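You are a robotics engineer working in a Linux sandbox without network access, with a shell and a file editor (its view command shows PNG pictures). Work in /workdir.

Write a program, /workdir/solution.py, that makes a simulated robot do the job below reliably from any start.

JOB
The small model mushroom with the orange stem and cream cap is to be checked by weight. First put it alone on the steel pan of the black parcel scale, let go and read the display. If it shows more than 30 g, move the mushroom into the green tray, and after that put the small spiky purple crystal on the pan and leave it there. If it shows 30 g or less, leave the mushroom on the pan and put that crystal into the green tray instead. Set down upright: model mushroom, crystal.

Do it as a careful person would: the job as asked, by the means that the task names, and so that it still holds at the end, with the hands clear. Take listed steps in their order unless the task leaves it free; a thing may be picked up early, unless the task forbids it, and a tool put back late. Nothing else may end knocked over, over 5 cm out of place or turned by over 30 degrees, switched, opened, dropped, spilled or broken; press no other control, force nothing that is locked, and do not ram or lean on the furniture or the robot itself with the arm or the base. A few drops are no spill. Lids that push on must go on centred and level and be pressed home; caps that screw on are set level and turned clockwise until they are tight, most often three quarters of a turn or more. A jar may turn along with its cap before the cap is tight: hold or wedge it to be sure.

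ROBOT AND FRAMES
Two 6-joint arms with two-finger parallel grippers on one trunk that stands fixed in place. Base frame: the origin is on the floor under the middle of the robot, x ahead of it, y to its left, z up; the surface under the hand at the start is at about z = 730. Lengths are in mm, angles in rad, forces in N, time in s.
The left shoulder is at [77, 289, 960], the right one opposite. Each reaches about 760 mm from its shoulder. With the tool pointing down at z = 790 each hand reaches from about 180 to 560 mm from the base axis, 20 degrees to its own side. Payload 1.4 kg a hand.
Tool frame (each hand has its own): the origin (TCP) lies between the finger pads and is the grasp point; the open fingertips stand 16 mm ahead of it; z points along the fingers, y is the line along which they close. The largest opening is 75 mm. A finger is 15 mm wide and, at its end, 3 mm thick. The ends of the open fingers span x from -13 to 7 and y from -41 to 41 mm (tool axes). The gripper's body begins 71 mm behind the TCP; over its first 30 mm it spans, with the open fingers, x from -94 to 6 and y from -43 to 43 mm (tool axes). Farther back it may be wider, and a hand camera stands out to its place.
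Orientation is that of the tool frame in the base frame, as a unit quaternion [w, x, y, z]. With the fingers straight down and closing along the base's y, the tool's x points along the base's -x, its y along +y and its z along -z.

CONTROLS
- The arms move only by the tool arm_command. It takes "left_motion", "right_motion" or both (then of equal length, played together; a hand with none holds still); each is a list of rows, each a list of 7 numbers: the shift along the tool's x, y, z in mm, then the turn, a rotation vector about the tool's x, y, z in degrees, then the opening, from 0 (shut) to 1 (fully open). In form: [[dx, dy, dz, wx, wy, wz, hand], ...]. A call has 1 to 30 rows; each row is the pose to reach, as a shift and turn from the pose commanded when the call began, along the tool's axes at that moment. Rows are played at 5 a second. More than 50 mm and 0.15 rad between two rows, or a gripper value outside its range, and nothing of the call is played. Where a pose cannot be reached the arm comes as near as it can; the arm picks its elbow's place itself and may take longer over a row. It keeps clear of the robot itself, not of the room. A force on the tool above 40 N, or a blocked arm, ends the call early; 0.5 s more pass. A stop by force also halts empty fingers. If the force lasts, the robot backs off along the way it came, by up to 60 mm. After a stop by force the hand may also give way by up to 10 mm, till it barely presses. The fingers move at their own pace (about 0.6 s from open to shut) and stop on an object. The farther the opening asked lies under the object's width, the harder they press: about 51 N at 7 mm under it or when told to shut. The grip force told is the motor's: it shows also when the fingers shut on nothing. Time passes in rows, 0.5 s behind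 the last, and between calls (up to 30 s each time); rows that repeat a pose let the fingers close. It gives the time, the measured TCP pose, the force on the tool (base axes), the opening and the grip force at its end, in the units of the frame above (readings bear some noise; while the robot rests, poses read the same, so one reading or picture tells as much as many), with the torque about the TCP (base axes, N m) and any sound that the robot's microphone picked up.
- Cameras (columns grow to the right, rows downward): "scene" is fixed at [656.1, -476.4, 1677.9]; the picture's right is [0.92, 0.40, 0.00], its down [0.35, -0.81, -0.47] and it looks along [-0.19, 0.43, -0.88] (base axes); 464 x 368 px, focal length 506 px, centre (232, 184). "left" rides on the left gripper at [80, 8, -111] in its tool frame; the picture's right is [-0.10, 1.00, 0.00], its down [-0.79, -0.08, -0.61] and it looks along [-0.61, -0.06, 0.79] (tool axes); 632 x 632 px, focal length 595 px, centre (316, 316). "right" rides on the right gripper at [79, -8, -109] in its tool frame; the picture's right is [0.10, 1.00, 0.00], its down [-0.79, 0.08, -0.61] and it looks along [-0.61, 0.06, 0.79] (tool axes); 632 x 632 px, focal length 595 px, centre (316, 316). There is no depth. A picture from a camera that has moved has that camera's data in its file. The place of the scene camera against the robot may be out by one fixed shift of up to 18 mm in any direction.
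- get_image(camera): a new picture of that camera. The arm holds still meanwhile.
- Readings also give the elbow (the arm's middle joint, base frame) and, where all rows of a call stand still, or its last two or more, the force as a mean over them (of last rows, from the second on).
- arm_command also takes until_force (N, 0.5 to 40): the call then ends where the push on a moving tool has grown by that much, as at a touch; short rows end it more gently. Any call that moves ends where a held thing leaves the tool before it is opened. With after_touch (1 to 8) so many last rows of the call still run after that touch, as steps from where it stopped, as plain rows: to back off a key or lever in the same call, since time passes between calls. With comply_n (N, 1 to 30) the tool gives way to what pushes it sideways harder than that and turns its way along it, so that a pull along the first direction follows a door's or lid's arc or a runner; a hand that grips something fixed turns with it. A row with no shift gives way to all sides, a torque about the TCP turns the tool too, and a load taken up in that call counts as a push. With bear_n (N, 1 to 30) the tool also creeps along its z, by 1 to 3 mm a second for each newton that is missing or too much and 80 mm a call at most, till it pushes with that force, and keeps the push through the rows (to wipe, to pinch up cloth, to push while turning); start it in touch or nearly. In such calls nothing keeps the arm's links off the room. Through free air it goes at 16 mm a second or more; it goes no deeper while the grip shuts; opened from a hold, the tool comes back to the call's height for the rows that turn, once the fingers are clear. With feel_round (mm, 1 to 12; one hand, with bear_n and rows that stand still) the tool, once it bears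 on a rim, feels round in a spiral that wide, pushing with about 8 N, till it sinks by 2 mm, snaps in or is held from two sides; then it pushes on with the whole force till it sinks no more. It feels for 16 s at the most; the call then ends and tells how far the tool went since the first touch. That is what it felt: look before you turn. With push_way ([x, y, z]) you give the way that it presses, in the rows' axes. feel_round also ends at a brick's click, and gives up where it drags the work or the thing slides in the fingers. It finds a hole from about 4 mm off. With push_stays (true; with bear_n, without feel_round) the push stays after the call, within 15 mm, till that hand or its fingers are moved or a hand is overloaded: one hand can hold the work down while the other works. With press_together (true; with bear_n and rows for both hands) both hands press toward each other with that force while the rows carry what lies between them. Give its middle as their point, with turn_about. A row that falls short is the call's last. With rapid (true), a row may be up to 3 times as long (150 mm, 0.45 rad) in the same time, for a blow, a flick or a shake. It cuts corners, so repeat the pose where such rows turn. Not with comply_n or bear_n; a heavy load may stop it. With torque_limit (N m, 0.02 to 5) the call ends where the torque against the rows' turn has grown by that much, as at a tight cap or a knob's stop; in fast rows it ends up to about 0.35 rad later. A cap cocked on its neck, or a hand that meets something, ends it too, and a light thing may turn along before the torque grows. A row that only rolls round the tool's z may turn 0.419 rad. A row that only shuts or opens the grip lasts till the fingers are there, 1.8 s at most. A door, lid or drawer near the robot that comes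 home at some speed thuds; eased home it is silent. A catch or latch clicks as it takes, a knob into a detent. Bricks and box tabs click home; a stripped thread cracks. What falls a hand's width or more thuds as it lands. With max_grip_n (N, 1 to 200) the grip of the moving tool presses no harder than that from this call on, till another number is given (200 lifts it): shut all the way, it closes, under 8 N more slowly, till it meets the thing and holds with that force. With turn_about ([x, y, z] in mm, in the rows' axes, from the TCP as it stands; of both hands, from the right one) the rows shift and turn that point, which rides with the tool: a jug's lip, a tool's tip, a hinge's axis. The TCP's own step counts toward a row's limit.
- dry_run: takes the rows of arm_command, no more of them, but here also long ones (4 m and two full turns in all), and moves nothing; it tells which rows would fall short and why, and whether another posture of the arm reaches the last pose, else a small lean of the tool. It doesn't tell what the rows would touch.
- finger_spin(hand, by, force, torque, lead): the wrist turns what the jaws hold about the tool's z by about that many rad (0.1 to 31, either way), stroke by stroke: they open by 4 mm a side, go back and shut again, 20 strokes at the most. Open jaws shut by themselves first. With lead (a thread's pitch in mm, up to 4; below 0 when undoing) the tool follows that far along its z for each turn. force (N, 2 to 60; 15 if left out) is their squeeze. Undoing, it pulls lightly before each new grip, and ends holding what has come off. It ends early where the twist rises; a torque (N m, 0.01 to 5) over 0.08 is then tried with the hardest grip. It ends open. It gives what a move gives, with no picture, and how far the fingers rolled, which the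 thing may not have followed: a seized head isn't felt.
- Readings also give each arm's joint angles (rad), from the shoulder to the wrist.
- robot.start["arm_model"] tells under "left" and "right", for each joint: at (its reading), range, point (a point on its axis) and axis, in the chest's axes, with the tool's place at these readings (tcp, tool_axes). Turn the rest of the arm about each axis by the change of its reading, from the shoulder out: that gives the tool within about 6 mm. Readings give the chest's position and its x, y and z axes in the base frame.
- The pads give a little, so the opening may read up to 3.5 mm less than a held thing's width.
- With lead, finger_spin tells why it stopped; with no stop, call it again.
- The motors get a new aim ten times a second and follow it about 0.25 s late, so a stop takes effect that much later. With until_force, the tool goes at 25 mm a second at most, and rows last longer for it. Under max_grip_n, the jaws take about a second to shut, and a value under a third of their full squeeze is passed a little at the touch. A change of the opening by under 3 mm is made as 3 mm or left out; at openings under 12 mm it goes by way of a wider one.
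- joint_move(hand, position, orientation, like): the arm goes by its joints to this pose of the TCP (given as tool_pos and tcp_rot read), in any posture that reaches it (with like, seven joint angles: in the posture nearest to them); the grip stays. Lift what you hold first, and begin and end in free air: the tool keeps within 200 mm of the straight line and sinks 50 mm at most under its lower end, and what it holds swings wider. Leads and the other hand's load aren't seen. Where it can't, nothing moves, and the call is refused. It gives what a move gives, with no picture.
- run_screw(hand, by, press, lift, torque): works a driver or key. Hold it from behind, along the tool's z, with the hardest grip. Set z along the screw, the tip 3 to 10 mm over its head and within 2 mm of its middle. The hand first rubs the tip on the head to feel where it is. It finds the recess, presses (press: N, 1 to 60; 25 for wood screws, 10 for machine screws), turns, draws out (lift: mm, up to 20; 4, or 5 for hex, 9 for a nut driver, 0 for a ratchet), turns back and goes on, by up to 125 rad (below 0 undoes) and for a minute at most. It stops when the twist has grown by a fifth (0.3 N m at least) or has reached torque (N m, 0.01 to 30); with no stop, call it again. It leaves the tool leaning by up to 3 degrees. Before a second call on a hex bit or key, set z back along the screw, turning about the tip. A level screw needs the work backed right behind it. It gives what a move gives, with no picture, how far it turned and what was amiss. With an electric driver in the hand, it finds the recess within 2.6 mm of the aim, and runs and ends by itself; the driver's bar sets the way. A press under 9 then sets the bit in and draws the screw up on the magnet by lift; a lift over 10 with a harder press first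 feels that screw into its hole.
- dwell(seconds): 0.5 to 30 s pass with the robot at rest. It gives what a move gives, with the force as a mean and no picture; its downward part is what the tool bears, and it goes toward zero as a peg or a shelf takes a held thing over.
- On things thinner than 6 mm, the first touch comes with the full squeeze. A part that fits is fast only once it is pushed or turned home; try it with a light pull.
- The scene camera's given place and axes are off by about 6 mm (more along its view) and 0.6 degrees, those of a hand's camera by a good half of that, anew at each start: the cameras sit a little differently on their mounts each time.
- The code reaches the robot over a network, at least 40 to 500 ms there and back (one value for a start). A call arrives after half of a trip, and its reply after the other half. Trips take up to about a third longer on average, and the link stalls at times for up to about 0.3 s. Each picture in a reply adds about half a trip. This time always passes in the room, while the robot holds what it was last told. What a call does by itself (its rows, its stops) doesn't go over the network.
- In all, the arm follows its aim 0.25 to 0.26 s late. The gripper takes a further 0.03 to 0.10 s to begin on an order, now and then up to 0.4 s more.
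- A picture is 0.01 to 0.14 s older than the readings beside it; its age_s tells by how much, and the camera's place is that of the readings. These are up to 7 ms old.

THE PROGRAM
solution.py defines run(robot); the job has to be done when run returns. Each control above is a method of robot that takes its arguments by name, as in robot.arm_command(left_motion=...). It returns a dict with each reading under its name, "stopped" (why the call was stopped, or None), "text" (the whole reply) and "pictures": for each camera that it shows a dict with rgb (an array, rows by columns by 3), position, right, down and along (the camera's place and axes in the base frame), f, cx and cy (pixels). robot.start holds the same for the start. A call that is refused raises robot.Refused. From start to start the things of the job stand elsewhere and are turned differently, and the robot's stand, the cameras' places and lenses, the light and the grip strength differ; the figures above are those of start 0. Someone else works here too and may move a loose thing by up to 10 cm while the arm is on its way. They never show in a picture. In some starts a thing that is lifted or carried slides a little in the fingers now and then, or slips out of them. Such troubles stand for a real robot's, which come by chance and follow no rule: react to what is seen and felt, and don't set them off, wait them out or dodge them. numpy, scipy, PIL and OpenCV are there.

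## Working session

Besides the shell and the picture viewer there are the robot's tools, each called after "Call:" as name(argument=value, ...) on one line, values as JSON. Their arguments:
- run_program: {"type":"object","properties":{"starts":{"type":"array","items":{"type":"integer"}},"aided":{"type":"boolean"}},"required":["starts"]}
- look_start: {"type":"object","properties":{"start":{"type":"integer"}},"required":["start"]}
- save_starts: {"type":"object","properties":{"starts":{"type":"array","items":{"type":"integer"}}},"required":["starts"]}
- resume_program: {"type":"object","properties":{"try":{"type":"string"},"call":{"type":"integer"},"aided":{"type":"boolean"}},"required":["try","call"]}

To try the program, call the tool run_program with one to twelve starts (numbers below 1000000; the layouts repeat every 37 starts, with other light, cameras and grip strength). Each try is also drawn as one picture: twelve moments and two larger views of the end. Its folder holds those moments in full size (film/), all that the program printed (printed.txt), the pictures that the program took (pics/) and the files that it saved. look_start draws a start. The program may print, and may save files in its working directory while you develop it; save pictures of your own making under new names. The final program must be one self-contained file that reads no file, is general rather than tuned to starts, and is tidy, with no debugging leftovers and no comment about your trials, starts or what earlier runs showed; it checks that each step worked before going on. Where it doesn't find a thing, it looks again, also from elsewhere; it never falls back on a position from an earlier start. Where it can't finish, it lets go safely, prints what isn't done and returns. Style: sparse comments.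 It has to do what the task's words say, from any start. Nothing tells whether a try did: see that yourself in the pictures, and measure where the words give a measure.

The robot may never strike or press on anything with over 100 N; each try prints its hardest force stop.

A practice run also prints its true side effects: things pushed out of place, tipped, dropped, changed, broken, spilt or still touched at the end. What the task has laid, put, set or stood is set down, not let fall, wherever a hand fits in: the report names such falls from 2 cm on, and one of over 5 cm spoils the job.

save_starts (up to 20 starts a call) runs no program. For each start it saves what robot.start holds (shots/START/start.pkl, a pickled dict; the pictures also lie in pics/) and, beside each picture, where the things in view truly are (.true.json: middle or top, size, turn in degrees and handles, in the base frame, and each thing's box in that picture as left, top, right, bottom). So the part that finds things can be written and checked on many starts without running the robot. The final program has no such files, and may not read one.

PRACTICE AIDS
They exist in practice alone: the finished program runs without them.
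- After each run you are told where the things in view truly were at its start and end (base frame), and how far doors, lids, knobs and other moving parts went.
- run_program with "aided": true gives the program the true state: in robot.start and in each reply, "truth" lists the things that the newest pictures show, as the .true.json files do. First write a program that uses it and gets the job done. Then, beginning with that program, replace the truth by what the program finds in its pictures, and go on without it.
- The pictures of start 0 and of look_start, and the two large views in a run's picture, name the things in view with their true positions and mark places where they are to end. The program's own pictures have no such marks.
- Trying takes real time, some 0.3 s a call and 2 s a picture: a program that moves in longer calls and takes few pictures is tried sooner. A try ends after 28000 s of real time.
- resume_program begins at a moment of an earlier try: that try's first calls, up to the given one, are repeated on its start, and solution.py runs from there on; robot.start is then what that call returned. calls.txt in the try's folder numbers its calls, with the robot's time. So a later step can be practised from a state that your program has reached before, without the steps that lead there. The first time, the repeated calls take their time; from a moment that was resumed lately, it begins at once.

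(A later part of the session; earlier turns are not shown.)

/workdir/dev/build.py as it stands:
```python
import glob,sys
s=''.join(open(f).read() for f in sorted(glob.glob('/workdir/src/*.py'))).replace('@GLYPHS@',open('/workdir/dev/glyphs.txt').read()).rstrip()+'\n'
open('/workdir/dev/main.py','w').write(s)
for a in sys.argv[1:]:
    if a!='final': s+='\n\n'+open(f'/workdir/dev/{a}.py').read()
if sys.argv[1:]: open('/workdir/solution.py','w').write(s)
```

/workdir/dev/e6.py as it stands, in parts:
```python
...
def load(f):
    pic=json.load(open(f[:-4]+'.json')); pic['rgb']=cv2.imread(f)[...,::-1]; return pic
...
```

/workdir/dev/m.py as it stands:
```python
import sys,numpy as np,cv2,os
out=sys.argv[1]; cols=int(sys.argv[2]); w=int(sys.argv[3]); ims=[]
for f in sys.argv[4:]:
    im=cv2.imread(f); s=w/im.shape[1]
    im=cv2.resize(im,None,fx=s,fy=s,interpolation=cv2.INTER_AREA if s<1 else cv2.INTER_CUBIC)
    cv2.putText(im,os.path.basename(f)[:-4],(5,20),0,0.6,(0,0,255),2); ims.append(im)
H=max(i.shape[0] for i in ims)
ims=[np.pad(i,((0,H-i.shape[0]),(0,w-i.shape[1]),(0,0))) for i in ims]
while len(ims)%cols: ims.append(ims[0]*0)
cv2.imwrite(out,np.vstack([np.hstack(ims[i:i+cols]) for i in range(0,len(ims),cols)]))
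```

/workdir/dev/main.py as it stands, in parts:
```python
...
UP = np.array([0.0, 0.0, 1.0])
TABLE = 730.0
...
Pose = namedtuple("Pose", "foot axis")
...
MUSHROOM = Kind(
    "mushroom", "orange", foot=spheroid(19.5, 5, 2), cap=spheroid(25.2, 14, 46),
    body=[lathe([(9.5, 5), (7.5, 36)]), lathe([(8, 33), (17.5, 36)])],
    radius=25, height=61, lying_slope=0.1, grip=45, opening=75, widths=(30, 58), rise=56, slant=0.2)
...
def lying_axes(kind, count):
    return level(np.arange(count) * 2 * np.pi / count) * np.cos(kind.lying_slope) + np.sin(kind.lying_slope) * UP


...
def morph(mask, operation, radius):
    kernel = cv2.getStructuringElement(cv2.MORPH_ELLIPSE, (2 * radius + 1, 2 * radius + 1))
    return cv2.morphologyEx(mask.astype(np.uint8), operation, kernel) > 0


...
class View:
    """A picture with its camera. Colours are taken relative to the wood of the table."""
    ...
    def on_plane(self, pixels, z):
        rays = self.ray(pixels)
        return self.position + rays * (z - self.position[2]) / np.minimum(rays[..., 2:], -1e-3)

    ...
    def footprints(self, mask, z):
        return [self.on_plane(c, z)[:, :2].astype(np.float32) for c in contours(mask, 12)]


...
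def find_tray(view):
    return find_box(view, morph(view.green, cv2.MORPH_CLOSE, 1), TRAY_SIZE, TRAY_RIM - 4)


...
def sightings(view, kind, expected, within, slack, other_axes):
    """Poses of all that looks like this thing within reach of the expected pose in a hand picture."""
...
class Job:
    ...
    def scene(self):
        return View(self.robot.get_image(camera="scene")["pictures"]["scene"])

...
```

```bash
cd /workdir && ls runs/052_start427/pics/*.png | sed 's/.*\///' | tr '\n' ' '; echo; sed -n 1,5p runs/052_start427/calls.txt | cut -c1-200; ls runs/052_start423/pics/*.png | sed 's/.*\///' | tr '\n' ' '
```

```text
000_left.png 000_right.png 000_scene.png 002_left.png 005_right.png 006_scene.png 008_left.png 010_left.png 013_left.png 015_left.png 018_left.png 022_right.png 024_right.png 026_right.png 029_right.png 031_right.png 034_scene.png 036_right.png 040_scene.png 042_right.png 046_left.png 050_scene.png 052_right.png 055_right.png 059_scene.png 061_right.png 065_left.png 069_scene.png 071_right.png 074_right.png 078_scene.png 080_right.png 084_left.png 088_scene.png 090_right.png 092_right.png 095_right.png 100_right.png 103_right.png 104_scene.png 105_right.png 108_right.png 111_right.png 113_right.png 114_scene.png 116_right.png 129_right.png 132_left.png 135_left.png 137_scene.png 138_scene.png 140_left.png 142_left.png 144_left.png 145_scene.png 146_left.png 149_left.png 151_left.png 153_left.png 154_scene.png 156_left.png 164_left.png 167_scene.png 169_right.png 174_right.png 176_right.png 182_right.png 185_right.png 186_scene.png 187_right.png 190_right.png 192_right.png 196_right.png 197_scene.png 199_right.png 211_right.png 214_scene.png 215_scene.png 
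1 3.2 s arm_command
2 3.3 s get_image
3 5.8 s arm_command
4 5.8 s get_image
5 5.9 s get_image
000_left.png 000_right.png 000_scene.png 002_left.png 005_right.png 006_scene.png 008_left.png 010_left.png 013_left.png 015_left.png 017_left.png 021_right.png 024_right.png 026_right.png 029_right.png 031_right.png 034_scene.png 036_right.png 039_right.png 043_right.png 044_scene.png 045_right.png 048_right.png 051_right.png 052_scene.png 054_right.png 067_right.png 071_left.png 074_left.png 076_scene.png 077_scene.png 079_left.png 082_left.png 084_left.png 089_left.png 090_scene.png 091_left.png 094_left.png 097_left.png 099_left.png 104_left.png 107_scene.png 109_left.png 119_left.png 122_scene.png 124_left.png 126_left.png 129_left.png 131_left.png 132_scene.png 133_left.png 136_left.png 138_left.png 140_left.png 141_scene.png 143_left.png 155_left.png 157_scene.png 159_right.png 162_scene.png 164_right.png 166_right.png 169_right.png 171_right.png 173_right.png 176_right.png 178_right.png 180_right.png 182_right.png 185_scene.png 
```

View /workdir/runs/052_start427/film.png

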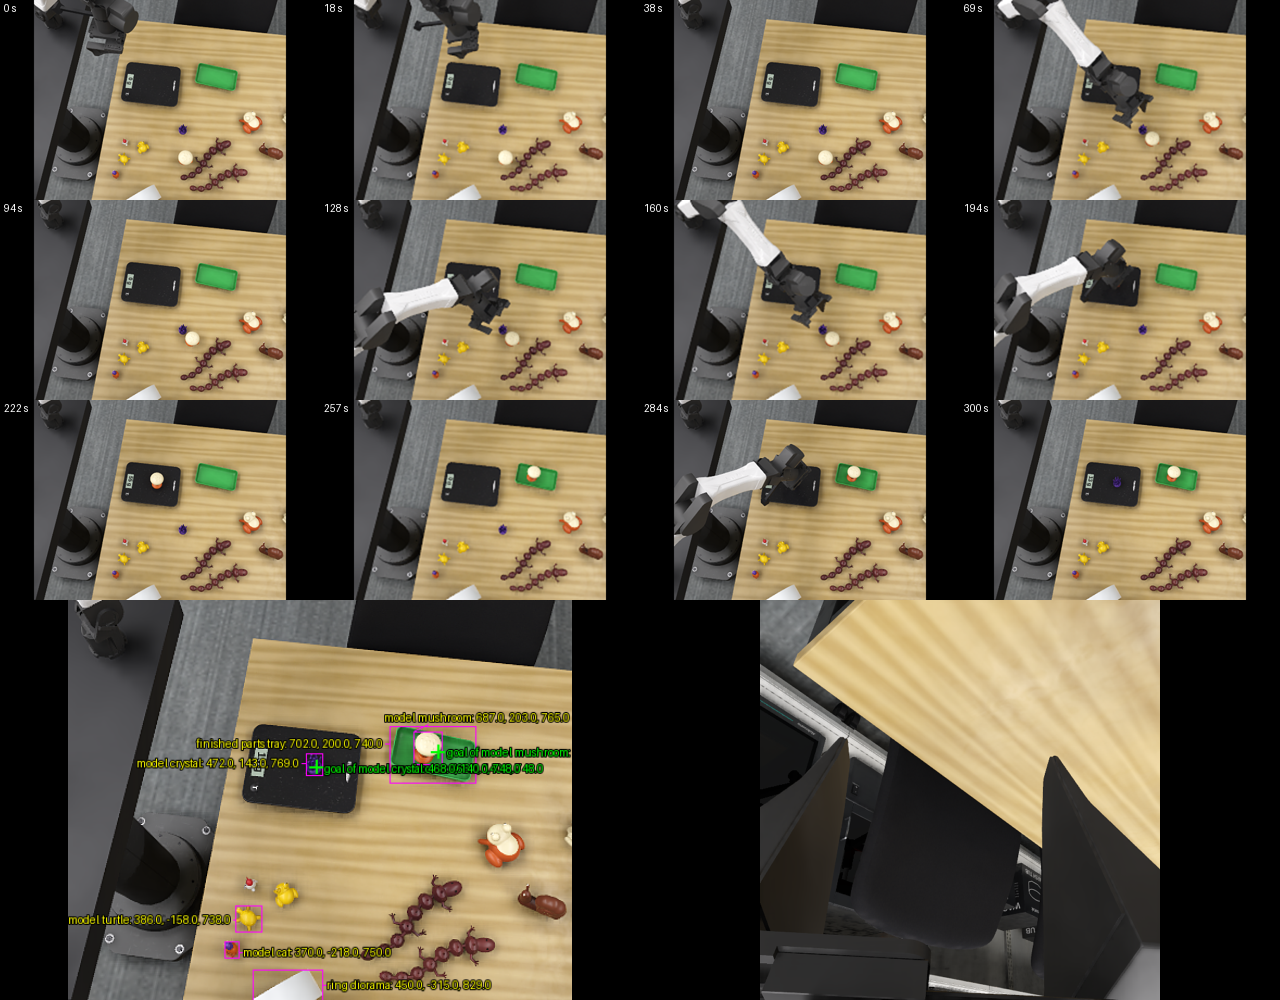

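```bash
cd /workdir && P=runs/052_start427/pics; python3 dev/m.py view/a.png 4 380 $P/042_right.png $P/046_left.png $P/055_right.png $P/065_left.png $P/074_right.png $P/084_left.png $P/092_right.png $P/100_right.png; P=runs/052_start423/pics;  python3 dev/m.py view/b.png 4 380 $P/155_left.png $P/157_scene.png $P/159_right.png $P/162_scene.png $P/164_right.png $P/166_right.png $P/169_right.png $P/171_right.png $P/173_right.png $P/178_right.png $P/182_right.png $P/185_scene.png
```

```text
(no output)
```

View /workdir/view/a.png

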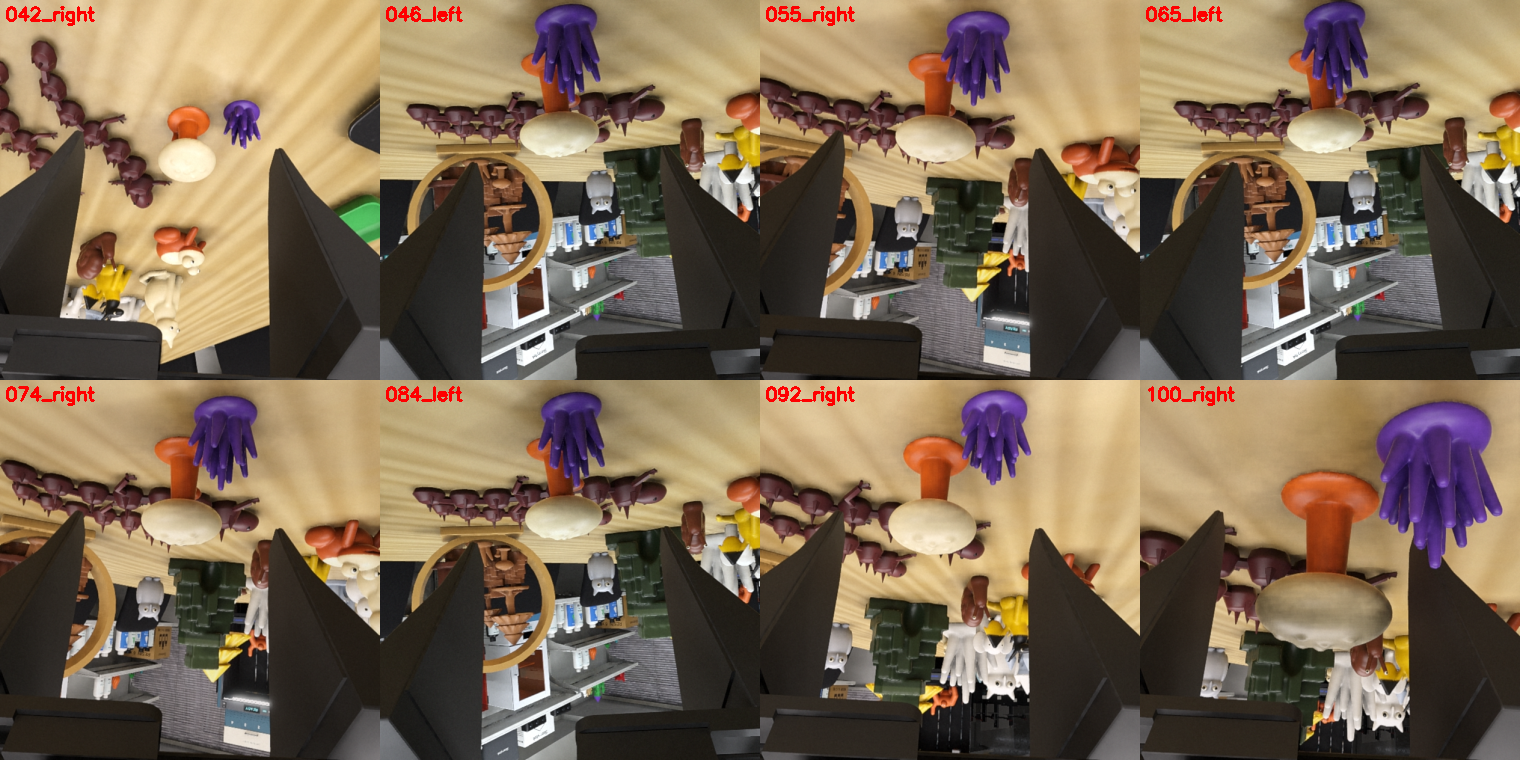

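View /workdir/view/b.png

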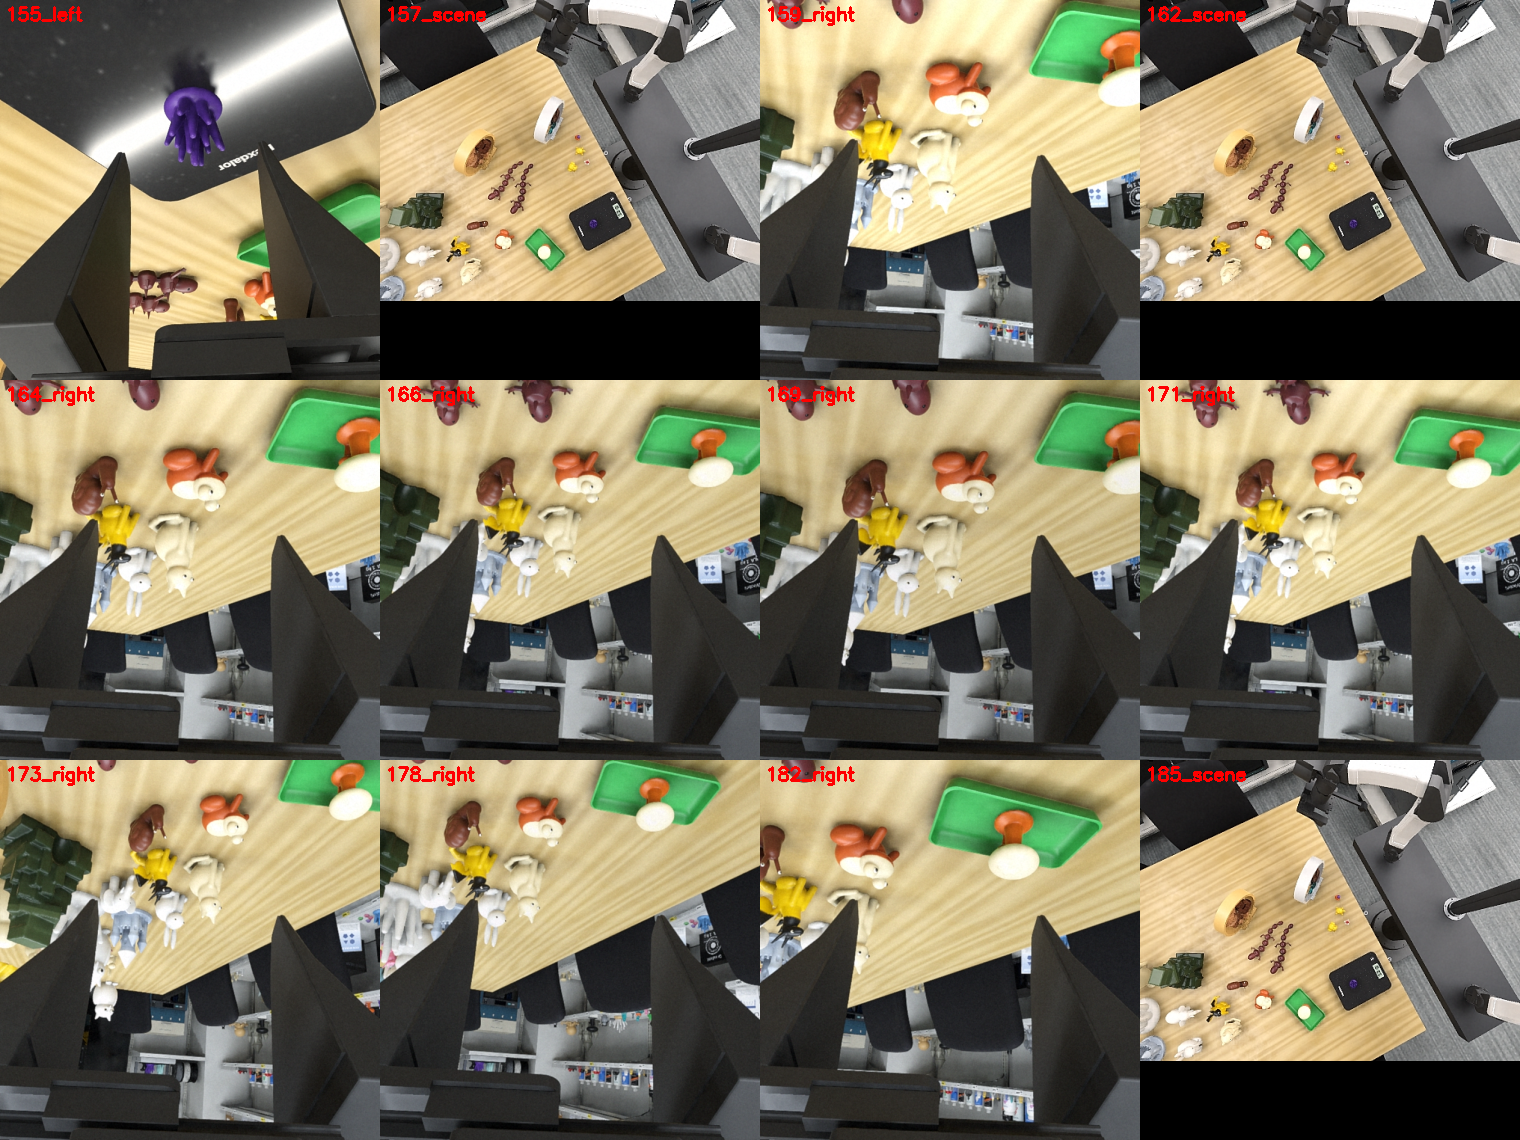

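```bash
cd /workdir && ls dev | tr '\n' ' '; echo; sed -n 1,40p dev/e37.py; cat runs/052_start423/pics/159_right.json | head -c 600
```

```text
NOTES.md after.sh all.pkl base0.py base1.py blind.py build.py dbg.py e10.py e11.py e12.py e13.py e14.py e15.py e16.py e17.py e18.py e19.py e2.py e20.py e21.py e22.py e23.py e24.py e25.py e26.py e27.py e28.py e29.py e3.py e30.py e31.py e32.py e33.py e34.py e35.py e36.py e37.py e38.py e4.py e5.py e6.py e7.py e8.py e9.py e_scene.py ed.py final_047.py final_052.py glyphs.py glyphs.txt kin.py lcd.pkl lg.sh light.py m.py main.py mont.py other.py pic.py resume.py skew.py slides.py solution_dbg_041.py src_v1 src_v2 src_v3 src_v4 src_v5 src_v6 src_v7 summ.py t1.py t2.py t3.py t4.py t5.py t6.py topple.py vis0.py 
import sys; sys.path.insert(0,'dev')
from e14 import *
from multiprocessing import Pool
S=int(sys.argv[1]); K={'m':MUSHROOM,'c':CRYSTAL}[sys.argv[2]]
j=job(S); r=j.room
def one(p):
    p=np.array([r.ring.x+p[0],r.ring.y+p[1],TABLE])
    if r.ring.beyond(p,(150,64))<K.radius: return '       ####       '
    r.poses[K]=Pose(p,UP); sp=r.spots('pan')
    out=[]; cm=main.cheapest_move
    main.cheapest_move=lambda *a:(out.append(cm(*a)) or out[-1])
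    try: plan(j.arms,r,K,sp)
    except Trouble: pass
    main.cheapest_move=cm
    c,m=out[-1]
    return '%3d%s%4d%4d%3d%s%3d'%(min(c,999),m.arm.side[0],m.pick[3]*57.3,m.pick[4]*57.3,m.pick[5]*57.3,'|' if m.target.foot[2]>740 else '*',min(gap(j,m.arm,s,K)[0] for s in np.linspace(m.pick,stand_off(K,m.pick),4)))
X=range(190,9,-30); Y=range(135,-21,-25)
R=Pool(2).map(one,list(product(X,Y)))
print('    '+'  '.join('%18d'%y for y in Y))
for i,x in enumerate(X): print('%4d'%x,'  '.join(R[i*len(Y):(i+1)*len(Y)]))
{"position": [455.2, -160.9, 981.4], "right": [-0.3542, 0.935, -0.0173], "down": [0.2567, 0.115, 0.9596], "along": [0.8993, 0.3355, -0.2808], "f": 595.3, "cx": 316.0, "cy": 316.0, "age_s": 0.028}
```

```bash
cd /workdir && cat dev/e14.py; cat dev/pic.py; cat dev/dbg.py | head -120
```

```text
from e6 import *
def job(s):
    class R: start=pickle.load(open(f'shots/{s}/start.pkl','rb'))
    j=Job(R); T={}
    for c in ('scene','left','right'):
        for t in json.load(open(f'shots/{s}/pics/000_{c}.true.json'))['things']: T.setdefault(t['name'],t)
    r=j.room; r.scale=Place(*T['parcel scale']['centre'][:2],0.); r.tray=Place(*T['finished parts tray']['centre'][:2],np.radians(T['finished parts tray']['yaw']))
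    r.ring=Place(r.scale.x,r.scale.y-455,np.radians(38)); r.unknown_below=TABLE
    for k in (MUSHROOM,CRYSTAL): r.poses[k]=Pose(np.r_[T['model '+k.name]['centre'][:2],TABLE],UP)
    r.map_clutter([View(R.start['pictures']['scene'])]); return j
def gap(j,a,st,k):
    S={}; j.room.risk=lambda c,r,skip=None:S.update(c=c,r=r) or 0
    a.cost(st,k,k.opening); del j.room.risk
    own=j.room.ring.to_own(S['c']); g=np.hypot(np.maximum(np.hypot(own[:,0],own[:,2]-RING_MIDDLE)-95,0),np.maximum(abs(own[:,1])-25,0))-S['r']; return int(g.min()),int(g.argmin())
D=[1,1,1,57.3,57.3,57.3]
if __name__=='__main__':
  for s in range(27):
    j=job(s); sp=j.room.spots('pan')
    c,m=cheapest_move(j.arms,MUSHROOM,[j.room.poses[MUSHROOM]]+[Pose(p,UP) for p,_ in sp],[np.inf]+[c for _,c in sp])
    print(s,round(c,1),m.arm.side,np.int32(m.pick*D),gap(j,m.arm,m.pick,MUSHROOM),gap(j,m.arm,stand_off(MUSHROOM,m.pick),MUSHROOM))
import sys,glob
def pic(d,n):
    calls=[int(l.split()[0]) for l in open(d+'/calls.txt') if 'get_image' in l]
    fs=sorted(glob.glob(d+'/pics/*.png'))[-len(calls):]
    return dict(zip(calls[-len(fs):],fs))[min(c for c in calls if c>=n)]
if __name__=='__main__': print(*[pic(sys.argv[1],int(n)) for n in sys.argv[2:]])
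# ---- development wrapper
import pickle, time, traceback
np.set_printoptions(precision=1, suppress=True, linewidth=200)
_F = None; _T = {}; _S = dict(t=0, n=0, pic=0)
def log(*a):
    print('%5.1f #%d' % (_S['t'], _S['n']), *a, file=_F, flush=True)
def st(s): return np.r_[s[:3], np.degrees(s[3:])]
def ps(p): return None if p is None else (p.foot, np.degrees(p.axis[:2]))
def tru(k):
    t = _T.get('model ' + k.name); return t and (t['centre'], t['tilt'], t.get('yaw'))
class _Spy:
    def __init__(s, r): s.r = r; s.start = r.start; s.Refused = r.Refused; s.note(r.start)
    def note(s, r):
        _S['t'] = r.get('time_s', _S['t'])
        for t in (r.get('truth') or [])[::-1]:
            o = _T.get(t['name']); _T[t['name']] = t
            if o and 'centre' in t and t['name'] not in ('model mushroom', 'model crystal', 'jointed lizard') and 130 > norm(np.subtract(o['centre'], t['centre'])) > 0.9: log('MOVED', t['name'], o['centre'], t['centre'])
        return r
    def arm_command(s, **k):
        _S['n'] += 1; r = s.note(s.r.arm_command(**k))
        if r['stopped']: log('STOPPED', r['stopped'])
        if 'hear' in r['text'] or 'sound' in r['text']: log('SOUND', [l for l in r['text'].splitlines() if 'hear' in l or 'sound' in l])
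        return r
    def joint_move(s, **k):
        _S['n'] += 1; log('JOINT_MOVE'); return s.note(s.r.joint_move(**k))
    def get_image(s, **k):
        _S['n'] += 1; return s.note(s.r.get_image(**k))
def _wrap(owner, name, fmt):
    f = owner[name] if isinstance(owner, dict) else getattr(owner, name)
    def g(*a, **k):
        try: r = f(*a, **k)
        except Trouble as e:
            log(name, 'TROUBLE', e); raise
        log(name, *fmt(r, *a, **k)); return r
    if isinstance(owner, dict): owner[name] = g
    else: setattr(owner, name, g)
G = globals()
_wrap(Arm, 'follow', lambda r, a, w, p: (a.side[0], 'to', st(w[-1]), 'err', st(a.state - w[-1]), 'lead', a.aim[0] - a.point, 'w', a.width))
_wrap(Arm, 'route', lambda r, a, g: (st(r[0]), st(r[1]), 'cost', a.cost(np.linspace(np.array([a.state, r[0], r[1]]), np.array(r), 16)).max(0)))
_wrap(Arm, 'nudge', lambda r, a, d: (d, a.state[:3]))
_wrap(Arm, 'grip', lambda r, a, o: (o, a.width, a.state[:3]))
_wrap(Job, 'survey', lambda r, j: (np.array(j.room.scale), np.array(j.room.tray), [(_T[n]['centre'], _T[n]['yaw']) for n in ('parcel scale', 'finished parts tray') if n in _T]))
_wrap(Job, 'calibrate', lambda r, j, a, p: (a.side, p, np.array(j.room.scale), np.array(j.room.tray), 'eye', len(a.tips), a.true_eye() - a.eye))
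_al = Arm.align
def _align(a, *k):
    s = a.state; r = _al(a, *k); log('align', a.side, r, st(a.state - s), np.degrees(a.errors[:6]), a.errors[6:]); return r
Arm.align = _align
_wrap(Arm, 'correct_height', lambda r, a, d: (round(d, 1),))
_wrap(Job, 'measure', lambda r, j, v, k, e, w: (k.name, ps(r), 'exp', e.foot, 'true', tru(k)))
_wrap(Job, 'check_hold', lambda r, j, a: ('grip in tool', grip_point(*a.load[:2]), 'axis', np.degrees(frames(a.state) @ a.load[1].axis)[:2], 'foot', a.state[:3] + frames(a.state) @ a.load[1].foot, 'true', tru(a.load[0])))
_wrap(Job, 'candidates', lambda r, j, v, k: (k.name, [p.foot for p in r]))
for _n in ('pick', 'place', 'locate', 'bring'): _wrap(Job, _n, lambda *a, **k: ('ok',))
_wrap(G, 'find_outline', lambda r, *a: (r, r and np.array(r) * [1, 1, 57.3] - np.array(_S['job'].room.scale or (0, 0, 0)) * [1, 1, 0] - [0, -455, 38],))
_wrap(G, 'read_face', lambda r, f: (r,))
_wrap(G, 'display_face', lambda r, *a: (r is not None,))
_wrap(G, 'cheapest_move', lambda r, *a: (round(r[0], 1), r[1] and (r[1].arm.side, st(r[1].pick), st(r[1].drop))))
_run = run; _Job = Job.__init__
def _init(s, r): _Job(s, r); _S['job'] = s
Job.__init__ = _init
def run(robot):
    global _F
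    _F = open('log.txt', 'w'); t0 = time.process_time()
    try: _run(_Spy(robot))
    except Exception: traceback.print_exc(file=_F); print(traceback.format_exc()[-600:])
    room = _S['job'].room
    if room.layers:
        im = np.full(room.GRID.shape, 255, np.uint8)
        for (d, top), c in zip(room.layers, (120, 0)): im[d == 0] = c
        for sh in room.things(0) + [room.scale.to_room(SCALE_SHAPE), room.tray.to_room(TRAY_SHAPE)] + ([room.ring.to_room(RING_SHAPE)] if room.ring else []):
            p = ((sh - room.GRID[0, 0])[:, 1::-1] / 4); cv2.polylines(im, [np.int32(p[hull(p)])], True, (0, 0, 255))
        cv2.imwrite('map.png', im[::-1, ::-1])
    log('cpu', time.process_time() - t0); _F.close()
```

```bash
cd /workdir && python3 dev/build.py && sed -n 1,20p dev/e6.py && cat > dev/e39.py <<'EOF'
import sys; sys.path.insert(0,'dev')
import json, main
from main import *
from PIL import Image
np.set_printoptions(precision=2,suppress=True)
def V(p):
    d=json.load(open(p[:-4]+'.json')); d['rgb']=np.array(Image.open(p).convert('RGB')); return View(d)
def caps(view):
    kind=MUSHROOM; z = TABLE + kind.grip + 3
    ground = cv2.medianBlur(view.rgb[..., 2].copy(), int(view.f / 16) * 2 + 1)
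    c = morph((view.cream | view.burnt_out) & (view.smooth[..., 2] > 1.24 * ground), cv2.MORPH_OPEN, 2)
    stems = view.on_plane(np.argwhere(view.orange)[:, ::-1], z)[:, :2]
    pixel = ((view.position[2] - z) / view.f) ** 2
    out=[]
    for outline in view.footprints(c, z):
        middle, sides, _ = cv2.minAreaRect(outline)
        stem = pixel * np.sum(norm(stems - middle, axis=1) < 62)
        ragged = abs(cv2.contourArea(outline) / (np.pi / 4 * sides[0] * sides[1]) - 1)
        flaw = (abs(max(sides) - 50) + abs(min(sides) - 48)) / 25
        out.append((round(flaw + 2 * ragged + max(0, stem - 700) / 1000,2), np.array(middle), np.array(sides), round(ragged,2), int(stem)))
    return sorted(out,key=lambda t:t[0]), c
if __name__=='__main__':
    P='runs/052_start423/pics/'
    for n in ('122','132','141','157','162','185'):
        v=V(P+n+'_scene.png'); print(n); [print('  ',c) for c in caps(v)[0][:3]]
    fb=main.fit_blob
    def f(*a):
        r=fb(*a); print('   fit',a[2].mean(0),round(r[0],2),r[1]); return r
    main.fit_blob=f
    for n in ('159','164','166'):
        v=V(P+n+'_right.png'); print(n)
        print(sightings(v,MUSHROOM,Pose(np.array([735,-10,730.]),UP),150,0.08,[UP,*lying_axes(MUSHROOM,12)]))
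EOF
python3 dev/e39.py
```

```text
# collect 6-dof observations of the hand error against truth
import sys,pickle,glob,json,time,os; sys.path.insert(0,'dev')
from main import *
import main
np.set_printoptions(precision=1,suppress=True,linewidth=170)
def load(f):
    pic=json.load(open(f[:-4]+'.json')); pic['rgb']=cv2.imread(f)[...,::-1]; return pic
def border(view,mask):
    edge = mask & ~morph(mask, cv2.MORPH_ERODE, 1) & morph(view.wood, cv2.MORPH_DILATE, 4)
    pixels = np.argwhere(edge)[::2, ::-1].astype(float)
    return pixels[unhidden(pixels) > 2]
if __name__=='__main__':
 for d in sys.argv[1:]:
    s=int(d.split('start')[1]); out=[]
    class R:
        start=pickle.load(open(f'shots/{s}/start.pkl','rb'))
        def get_image(camera): return {'pictures':{camera:R.pic}}
    j=Job(R); arms={a.side:a for a in j.arms}
    fs=[f for f in sorted(glob.glob(d+'/pics/*.png')) if 'scene' not in f]
    T={t['name']:t for t in json.load(open(f'shots/{s}/pics/000_scene.true.json'))['things'][::-1]}
122
   (0.76, array([661.23,  92.33]), array([42.91, 38.78]), 0.05, 0)
   (0.86, array([-528.47, -481.06]), array([37.75, 46.47]), 0.16, 0)
   (np.float64(1.16), array([784.6 , -18.54]), array([38.55, 55.68]), 0.06, 1121)
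132
   (0.77, array([661.24,  92.35]), array([42.96, 38.78]), 0.06, 0)
   (0.86, array([-528.47, -481.06]), array([37.75, 46.47]), 0.16, 0)
   (np.float64(1.22), array([784.62, -18.52]), array([35.8, 55.7]), 0.03, 1144)
141
   (0.52, array([659.88,  93.05]), array([42.87, 42.09]), 0.0, 0)
   (0.86, array([-528.47, -481.06]), array([37.75, 46.47]), 0.16, 0)
   (np.float64(1.16), array([784.6 , -18.54]), array([38.55, 55.68]), 0.06, 1121)
157
   (0.77, array([661.24,  92.35]), array([42.96, 38.78]), 0.06, 0)
   (0.89, array([-528.47, -481.06]), array([37.75, 46.47]), 0.17, 0)
   (np.float64(1.13), array([784.6 , -18.54]), array([38.55, 55.68]), 0.05, 1121)
162
   (0.77, array([661.24,  92.35]), array([42.96, 38.78]), 0.06, 0)
   (0.89, array([-528.47, -481.06]), array([37.75, 46.47]), 0.17, 0)
   (np.float64(1.16), array([784.6 , -18.54]), array([38.55, 55.68]), 0.06, 1121)
185
   (0.79, array([661.24,  92.35]), array([42.96, 38.78]), 0.07, 0)
   (0.89, array([-528.47, -481.06]), array([37.75, 46.47]), 0.17, 0)
   (np.float64(1.13), array([784.6 , -18.54]), array([38.55, 55.68]), 0.05, 1121)
159
   fit [329.07 135.21] 1.16 Pose(foot=array([698.47, -72.64, 808.26]), axis=array([-0.16, -0.09,  0.98]))
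   fit [329.07 135.21] 0.98 Pose(foot=array([706.36, -79.81, 813.5 ]), axis=array([-0.51,  0.82,  0.27]))
   fit [329.07 135.21] 0.86 Pose(foot=array([670.27, -58.8 , 832.92]), axis=array([ 0.44, -0.89,  0.08]))
   fit [329.07 135.21] 1.11 Pose(foot=array([751.78, -66.68, 778.41]), axis=array([0.11, 0.99, 0.04]))
   fit [599.71  87.37] 1.43 Pose(foot=array([666.64,  89.63, 751.14]), axis=array([ 0.01, -0.  ,  1.  ]))
   fit [166.15 164.54] 0.53 Pose(foot=array([ 790.24, -137.72,  784.27]), axis=array([0., 0., 1.]))
   fit [166.15 164.54] 0.9 Pose(foot=array([ 717.88, -140.8 ,  827.06]), axis=array([-0.74, -0.65, -0.16]))
   fit [166.15 164.54] 1.0 Pose(foot=array([ 868.49, -125.45,  736.58]), axis=array([ 0.94, -0.21,  0.27]))
   fit [166.15 164.54] 0.85 Pose(foot=array([ 864.88, -127.13,  734.37]), axis=array([ 0.96, -0.12,  0.25]))
[Pose(foot=array([698.47, -72.64, 808.26]), axis=array([-0.16, -0.09,  0.98])), Pose(foot=array([666.64,  89.63, 751.14]), axis=array([ 0.01, -0.  ,  1.  ]))]
164
   fit [324.26 144.56] 1.03 Pose(foot=array([695.7 , -73.35, 809.91]), axis=array([-0.05, -0.12,  0.99]))
   fit [324.26 144.56] 0.9 Pose(foot=array([714.15, -75.94, 805.69]), axis=array([-0.67,  0.65,  0.36]))
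   fit [324.26 144.56] 0.83 Pose(foot=array([660.45, -61.44, 839.27]), axis=array([ 0.46, -0.87,  0.18]))
   fit [324.26 144.56] 1.15 Pose(foot=array([750.32, -68.1 , 780.18]), axis=array([0.07, 1.  , 0.03]))
   fit [593.65  97.5 ] 1.44 Pose(foot=array([667.69,  90.28, 750.5 ]), axis=array([ 0.02, -0.01,  1.  ]))
   fit [162.72 172.53] 0.54 Pose(foot=array([ 790.23, -138.04,  783.97]), axis=array([0., 0., 1.]))
   fit [162.72 172.53] 0.91 Pose(foot=array([ 750.23, -141.89,  802.97]), axis=array([-0.87, -0.23,  0.42]))
   fit [162.72 172.53] 1.01 Pose(foot=array([ 862.25, -127.43,  742.98]), axis=array([ 0.97, -0.18,  0.18]))
   fit [162.72 172.53] 0.92 Pose(foot=array([ 863.09, -127.77,  731.15]), axis=array([ 0.92, -0.13,  0.37]))
[Pose(foot=array([667.69,  90.28, 750.5 ]), axis=array([ 0.02, -0.01,  1.  ]))]
166
   fit [329.76 143.74] 1.07 Pose(foot=array([676.38, -87.7 , 825.38]), axis=array([-0.15, -0.11,  0.98]))
   fit [329.76 143.74] 1.01 Pose(foot=array([684.89, -94.6 , 829.68]), axis=array([-0.65,  0.69,  0.31]))
   fit [329.76 143.74] 1.09 Pose(foot=array([743.6 , -78.83, 788.02]), axis=array([0.11, 0.99, 0.01]))
   fit [329.76 143.74] 0.83 Pose(foot=array([688.18, -57.61, 807.85]), axis=array([ 0.48, -0.88, -0.02]))
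   fit [196.86 167.  ] 0.54 Pose(foot=array([ 772.32, -150.71,  798.64]), axis=array([0., 0., 1.]))
   fit [196.86 167.  ] 1.0 Pose(foot=array([ 680.62, -160.21,  854.08]), axis=array([-0.7 , -0.69, -0.19]))
   fit [196.86 167.  ] 1.04 Pose(foot=array([ 864.25, -130.1 ,  741.35]), axis=array([ 0.94, -0.32,  0.06]))
   fit [196.86 167.  ] 1.02 Pose(foot=array([ 864.4 , -132.37,  742.85]), axis=array([ 0.97, -0.18,  0.18]))
   fit [545.3  105.39] 1.74 Pose(foot=array([670.67,  84.76, 752.52]), axis=array([ 0.03, -0.02,  1.  ]))
[Pose(foot=array([670.67,  84.76, 752.52]), axis=array([ 0.03, -0.02,  1.  ]))]
```

```bash
cd /workdir && cat > dev/e40.py <<'EOF'
from e39 import *
import glob,os
rows=[]
for d in sorted(glob.glob('shots/*')):
    p=d+'/pics/000_scene.png'
    T={t['name']:t for t in json.load(open(d+'/pics/000_scene.true.json'))['things'][::-1]}
    if 'model mushroom' not in T: continue
    v=V(p); m=np.array(T['model mushroom']['centre'][:2]); px=((np.r_[m,778]-v.position)@v.rot[:,2])/v.f
    C=caps(v)[0]; own=[c for c in C if norm(c[1]-m)<45]; oth=[c for c in C if norm(c[1]-m)>=45 and min(norm(c[1]-[77,y]) for y in(289,-289))<740]
    rows.append((round(px,1),'T',d[6:],own[:1],oth[:1]))
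seen=set()
for d in sorted(glob.glob('runs/0[3-5]*'))[::-1]:
    s=d.split('start')[1]
    if s in seen or not os.path.exists(d+'/printed.txt') or 'Done.' not in open(d+'/printed.txt').read(): continue
    v=V(sorted(glob.glob(d+'/pics/*scene.png'))[-1]); t=find_tray(V(sorted(glob.glob(d+'/pics/*scene.png'))[1]))
    if t is None: continue
    seen.add(s); m=np.array(t[:2]); px=((np.r_[m,778]-v.position)@v.rot[:,2])/v.f
    C=caps(v)[0]; own=[c for c in C if norm(c[1]-m)<60]; oth=[c for c in C if norm(c[1]-m)>=60 and min(norm(c[1]-[77,y]) for y in(289,-289))<740]
    rows.append((round(px,1),'Y',s,own[:1],oth[:1]))
rows.sort(key=lambda r:r[0])
print(len(rows))
for lo,hi in ((0,1.8),(1.8,2.2),(2.2,2.6),(2.6,3),(3,3.5),(3.5,9)):
  for w in 'TY':
    R=[r for r in rows if lo<=r[0]<hi and r[1]==w]; O=[r[3][0] for r in R if r[3]]
    if O: print(lo,hi,w,len(R),len(O),'max',np.percentile([max(o[2]) for o in O],[5,50,95]),'min',np.percentile([min(o[2]) for o in O],[5,50,95]),'flaw',np.percentile([o[0] for o in O],[50,90,100]))
for r in rows:
    if not r[3] or r[3][0][0]>0.5 or (r[4] and r[4][0][0]<0.95): print(r[:3],[(float(c[0]),c[2].round().tolist(),float(c[3]),c[4]) for c in r[3]],[(float(c[0]),c[1].round().tolist(),c[2].round().tolist(),c[4]) for c in r[4] if c[0]<0.95])
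EOF
cd dev && cd .. && python3 dev/e40.py
```

```text
236
0 1.8 T 2 2 max [48.15 48.87 49.6 ] min [46.05 46.35 46.65] flaw [0.13 0.14 0.14]
1.8 2.2 T 109 109 max [46.81 48.48 49.69] min [45.7  47.26 48.68] flaw [0.11 0.21 2.97]
1.8 2.2 Y 38 34 max [46.6  48.18 49.58] min [44.61 46.72 47.92] flaw [0.15 0.28 0.39]
2.2 2.6 T 37 37 max [45.59 47.71 49.17] min [41.44 45.94 47.92] flaw [0.19 0.41 1.11]
2.2 2.6 Y 7 5 max [46.73 48.7  50.36] min [45.3  46.21 47.76] flaw [0.16 0.22 0.24]
2.6 3 T 22 22 max [44.88 46.88 48.98] min [43.39 45.09 46.24] flaw [0.31 0.4  0.52]
2.6 3 Y 6 5 max [45.39 47.28 48.04] min [43.94 44.86 45.64] flaw [0.28 0.35 0.35]
3 3.5 T 10 10 max [45.29 46.01 48.67] min [43.42 44.98 45.92] flaw [0.3  0.39 0.4 ]
3 3.5 Y 4 3 max [43.12 44.54 45.31] min [38.94 40.45 43.84] flaw [0.57 0.75 0.79]
3.5 9 Y 1 1 max [45.27 45.27 45.27] min [42.35 42.35 42.35] flaw [0.58 0.58 0.58]
(np.float64(1.8), 'T', '12') [(0.11, [49.0, 47.0], 0.01, 78)] [(0.5, [484.0, -324.0], [54.0, 55.0], 0)]
(np.float64(1.8), 'T', '167') [(0.19, [49.0, 46.0], 0.03, 0)] [(0.92, [494.0, -353.0], [55.0, 57.0], 0)]
(np.float64(1.8), 'T', '17') [(0.2, [47.0, 47.0], 0.01, 151)] [(0.91, [542.0, -353.0], [42.0, 59.0], 0)]
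(np.float64(1.8), 'T', '203') [(0.15, [48.0, 47.0], 0.01, 0)] [(0.88, [500.0, -370.0], [34.0, 50.0], 0)]
(np.float64(1.8), 'T', '209') [(0.12, [48.0, 47.0], 0.0, 0)] [(0.81, [455.0, -323.0], [32.0, 51.0], 0)]
(np.float64(1.8), 'T', '22') [(0.08, [50.0, 47.0], 0.0, 3)] [(0.47, [512.0, -261.0], [57.0, 51.0], 0)]
(np.float64(1.8), 'T', '223') [(0.07, [48.0, 49.0], 0.01, 0)] [(0.48, [480.0, -326.0], [45.0, 57.0], 0)]
(np.float64(1.8), 'T', '231') [(0.06, [48.0, 49.0], 0.0, 7)] [(0.51, [557.0, -323.0], [49.0, 51.0], 0)]
(np.float64(1.8), 'T', '281') [(0.09, [48.0, 49.0], 0.01, 0)] [(0.36, [514.0, -282.0], [51.0, 55.0], 0)]
(np.float64(1.8), 'T', '313') [(0.15, [47.0, 48.0], 0.02, 46)] [(0.9, [510.0, -357.0], [34.0, 49.0], 0)]
(np.float64(1.8), 'T', '335') [(0.05, [48.0, 49.0], 0.01, 0)] [(0.81, [512.0, -308.0], [50.0, 56.0], 0)]
(np.float64(1.8), 'T', '42') [(0.05, [48.0, 49.0], 0.0, 55)] [(0.84, [541.0, -335.0], [38.0, 51.0], 0)]
(np.float64(1.8), 'T', '45') [(2.55, [26.0, 14.0], 0.13, 0)] []
(np.float64(1.9), 'T', '115') [(0.07, [47.0, 49.0], 0.0, 136)] [(0.58, [477.0, -369.0], [40.0, 54.0], 0)]
(np.float64(1.9), 'T', '118') [(0.05, [49.0, 48.0], 0.01, 0)] [(0.91, [455.0, -311.0], [29.0, 50.0], 0)]
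(np.float64(1.9), 'T', '119') [(2.97, [8.0, 21.0], 0.1, 181)] []
(np.float64(1.9), 'T', '156') [(2.66, [10.0, 26.0], 0.08, 150)] [(0.87, [8.0, -372.0], [44.0, 54.0], 0)]
(np.float64(1.9), 'T', '197') [(0.16, [47.0, 48.0], 0.02, 32)] [(0.34, [443.0, -308.0], [45.0, 54.0], 0)]
(np.float64(1.9), 'T', '198') [(0.21, [47.0, 46.0], 0.01, 256)] [(0.63, [496.0, -318.0], [43.0, 59.0], 0)]
(np.float64(1.9), 'T', '23') [(0.09, [48.0, 49.0], 0.02, 0)] [(0.81, [476.0, -273.0], [35.0, 49.0], 0)]
(np.float64(1.9), 'T', '264') [(0.09, [48.0, 48.0], 0.01, 104)] [(0.33, [527.0, -315.0], [45.0, 54.0], 38)]
(np.float64(1.9), 'T', '340') [(0.19, [46.0, 49.0], 0.02, 0)] [(0.55, [455.0, -328.0], [46.0, 57.0], 0)]
(np.float64(1.9), 'T', '347') [(0.17, [49.0, 46.0], 0.03, 86)] [(0.68, [5.0, 452.0], [56.0, 47.0], 0)]
(np.float64(1.9), 'T', '355') [(0.03, [48.0, 50.0], 0.0, 0)] [(0.92, [502.0, -281.0], [42.0, 61.0], 0)]
(np.float64(1.9), 'T', '4') [(0.04, [48.0, 49.0], 0.01, 311)] [(0.94, [200.0, -461.0], [41.0, 40.0], 0)]
(np.float64(1.9), 'T', '6') [(0.11, [49.0, 49.0], 0.02, 3)] [(0.32, [518.0, -303.0], [51.0, 52.0], 0)]
(np.float64(1.9), 'Y', '13') [] []
(np.float64(1.9), 'Y', '30') [(0.1, [47.0, 49.0], 0.0, 165)] [(0.14, [434.0, -343.0], [46.0, 50.0], 0)]
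(np.float64(2.0), 'T', '159') [(0.18, [48.0, 46.0], 0.01, 77)] [(0.64, [470.0, -268.0], [56.0, 57.0], 0)]
(np.float64(2.0), 'Y', '20') [] []
(np.float64(2.0), 'Y', '231') [(0.14, [48.0, 48.0], 0.02, 116)] [(0.47, [557.0, -323.0], [48.0, 52.0], 0)]
(np.float64(2.0), 'Y', '209') [] [(0.14, [417.0, 90.0], [48.0, 48.0], 444)]
(np.float64(2.0), 'Y', '275') [] [(0.18, [408.0, 85.0], [45.0, 49.0], 392)]
(np.float64(2.0), 'Y', '86') [(0.13, [47.0, 48.0], 0.0, 45)] [(0.55, [406.0, -330.0], [53.0, 52.0], 0)]
(np.float64(2.1), 'T', '272') [(0.12, [45.0, 50.0], 0.01, 145)] [(0.79, [77.0, -500.0], [55.0, 57.0], 0)]
(np.float64(2.1), 'T', '273') [(0.11, [48.0, 47.0], 0.01, 17)] [(0.61, [119.0, -507.0], [48.0, 51.0], 0)]
(np.float64(2.1), 'T', '275') [(0.18, [47.0, 48.0], 0.02, 30)] [(0.59, [445.0, -345.0], [36.0, 52.0], 0)]
(np.float64(2.1), 'T', '343') [(0.16, [48.0, 47.0], 0.02, 0)] [(0.87, [456.0, -339.0], [30.0, 50.0], 0)]
(np.float64(2.1), 'T', '86') [(0.18, [47.0, 48.0], 0.01, 181)] [(0.34, [412.0, -327.0], [48.0, 53.0], 0)]
(np.float64(2.1), 'Y', '427') [(0.19, [47.0, 47.0], 0.02, 223)] [(0.86, [501.0, -271.0], [27.0, 50.0], 0)]
(np.float64(2.2), 'T', '193') [(0.09, [48.0, 48.0], 0.0, 18)] [(0.83, [330.0, -457.0], [57.0, 59.0], 0)]
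(np.float64(2.2), 'Y', '421') [(0.16, [49.0, 46.0], 0.02, 327)] [(0.66, [422.0, 753.0], [33.0, 49.0], 0)]
(np.float64(2.2), 'Y', '264') [(0.1, [48.0, 49.0], 0.02, 308)] [(0.69, [524.0, -319.0], [55.0, 55.0], 0)]
(np.float64(2.3), 'T', '165') [(0.12, [49.0, 49.0], 0.03, 10)] [(0.54, [414.0, -513.0], [53.0, 52.0], 5)]
(np.float64(2.3), 'T', '307') [(0.4, [46.0, 44.0], 0.04, 100)] [(0.35, [369.0, -392.0], [46.0, 51.0], 0)]
(np.float64(2.3), 'Y', '16') [] []
(np.float64(2.3), 'Y', '160') [] [(0.21, [399.0, 100.0], [45.0, 48.0], 309)]
(np.float64(2.4), 'T', '210') [(0.57, [43.0, 43.0], 0.06, 0)] []
(np.float64(2.4), 'T', '333') [(0.14, [47.0, 48.0], 0.02, 0)] [(0.68, [40.0, 336.0], [50.0, 44.0], 0)]
(np.float64(2.4), 'T', '341') [(1.11, [25.0, 48.0], 0.06, 0)] []
(np.float64(2.5), 'T', '262') [(0.19, [48.0, 45.0], 0.01, 0)] [(0.68, [48.0, -495.0], [42.0, 50.0], 0)]
(np.float64(2.5), 'T', '318') [(0.3, [47.0, 46.0], 0.04, 0)] [(0.43, [522.0, -260.0], [43.0, 48.0], 0)]
(np.float64(2.5), 'T', '321') [(0.31, [45.0, 48.0], 0.04, 0)] [(0.74, [-5.0, -487.0], [31.0, 48.0], 0)]
(np.float64(2.5), 'T', '43') [(0.43, [46.0, 43.0], 0.04, 93)] [(0.74, [328.0, 479.0], [55.0, 50.0], 0)]
(np.float64(2.5), 'T', '8') [(0.67, [47.0, 34.0], 0.01, 156)] []
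(np.float64(2.6), 'T', '127') [(0.27, [47.0, 44.0], 0.0, 172)] [(0.71, [406.0, 848.0], [33.0, 52.0], 0)]
(np.float64(2.6), 'T', '271') [(0.3, [47.0, 44.0], 0.01, 118)] [(0.38, [444.0, -344.0], [47.0, 55.0], 0)]
(np.float64(2.6), 'T', '274') [(0.32, [45.0, 45.0], 0.0, 110)] [(0.87, [327.0, -898.0], [44.0, 63.0], 0)]
(np.float64(2.6), 'T', '44') [(0.52, [44.0, 43.0], 0.05, 0)] []
(np.float64(2.6), 'Y', '207') [] [(0.15, [449.0, 148.0], [48.0, 47.0], 108)]
(np.float64(2.7), 'T', '195') [(0.34, [47.0, 44.0], 0.02, 51)] [(0.66, [448.0, -396.0], [57.0, 54.0], 0)]
(np.float64(2.8), 'T', '18') [(0.32, [45.0, 46.0], 0.02, 14)] [(0.48, [541.0, -408.0], [45.0, 48.0], 0)]
(np.float64(2.8), 'Y', '371') [(0.35, [45.0, 45.0], 0.02, 0)] [(0.8, [-68.0, 416.0], [68.0, 48.0], 0)]
(np.float64(2.8), 'Y', '310') [(0.22, [48.0, 45.0], 0.0, 0)] [(0.63, [468.0, -401.0], [40.0, 56.0], 0)]
(np.float64(2.9), 'T', '270') [(0.34, [43.0, 48.0], 0.04, 0)] [(0.65, [73.0, 504.0], [45.0, 48.0], 0)]
(np.float64(2.9), 'T', '310') [(0.18, [49.0, 46.0], 0.02, 0)] [(0.89, [74.0, 373.0], [50.0, 35.0], 0)]
(np.float64(3.0), 'T', '200') [(0.4, [46.0, 43.0], 0.03, 0)] [(0.7, [538.0, -406.0], [41.0, 48.0], 0)]
(np.float64(3.0), 'T', '225') [(0.2, [47.0, 46.0], 0.0, 0)] [(0.85, [245.0, 380.0], [52.0, 39.0], 0)]
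(np.float64(3.0), 'T', '316') [(0.22, [45.0, 48.0], 0.02, 0)] [(0.86, [116.0, 456.0], [40.0, 52.0], 0)]
(np.float64(3.0), 'Y', '225') [(0.41, [45.0, 44.0], 0.02, 0)] [(0.8, [520.0, -337.0], [52.0, 61.0], 0)]
(np.float64(3.1), 'Y', '21') [] [(0.29, [471.0, 148.0], [47.0, 45.0], 0)]
(np.float64(3.1), 'Y', '240') [(0.57, [45.0, 40.0], 0.04, 0)] []
(np.float64(3.2), 'Y', '423') [(0.79, [43.0, 39.0], 0.07, 0)] [(0.89, [-528.0, -481.0], [38.0, 46.0], 0)]
(np.float64(3.3), 'T', '303') [(0.29, [48.0, 44.0], 0.01, 0)] [(0.41, [453.0, -353.0], [48.0, 46.0], 0)]
(np.float64(3.4), 'T', '206') [(0.38, [46.0, 45.0], 0.05, 0)] [(0.75, [-312.0, -340.0], [58.0, 51.0], 0)]
(np.float64(3.5), 'Y', '34') [(0.58, [45.0, 42.0], 0.08, 130)] [(0.46, [351.0, 818.0], [43.0, 46.0], 0)]
```

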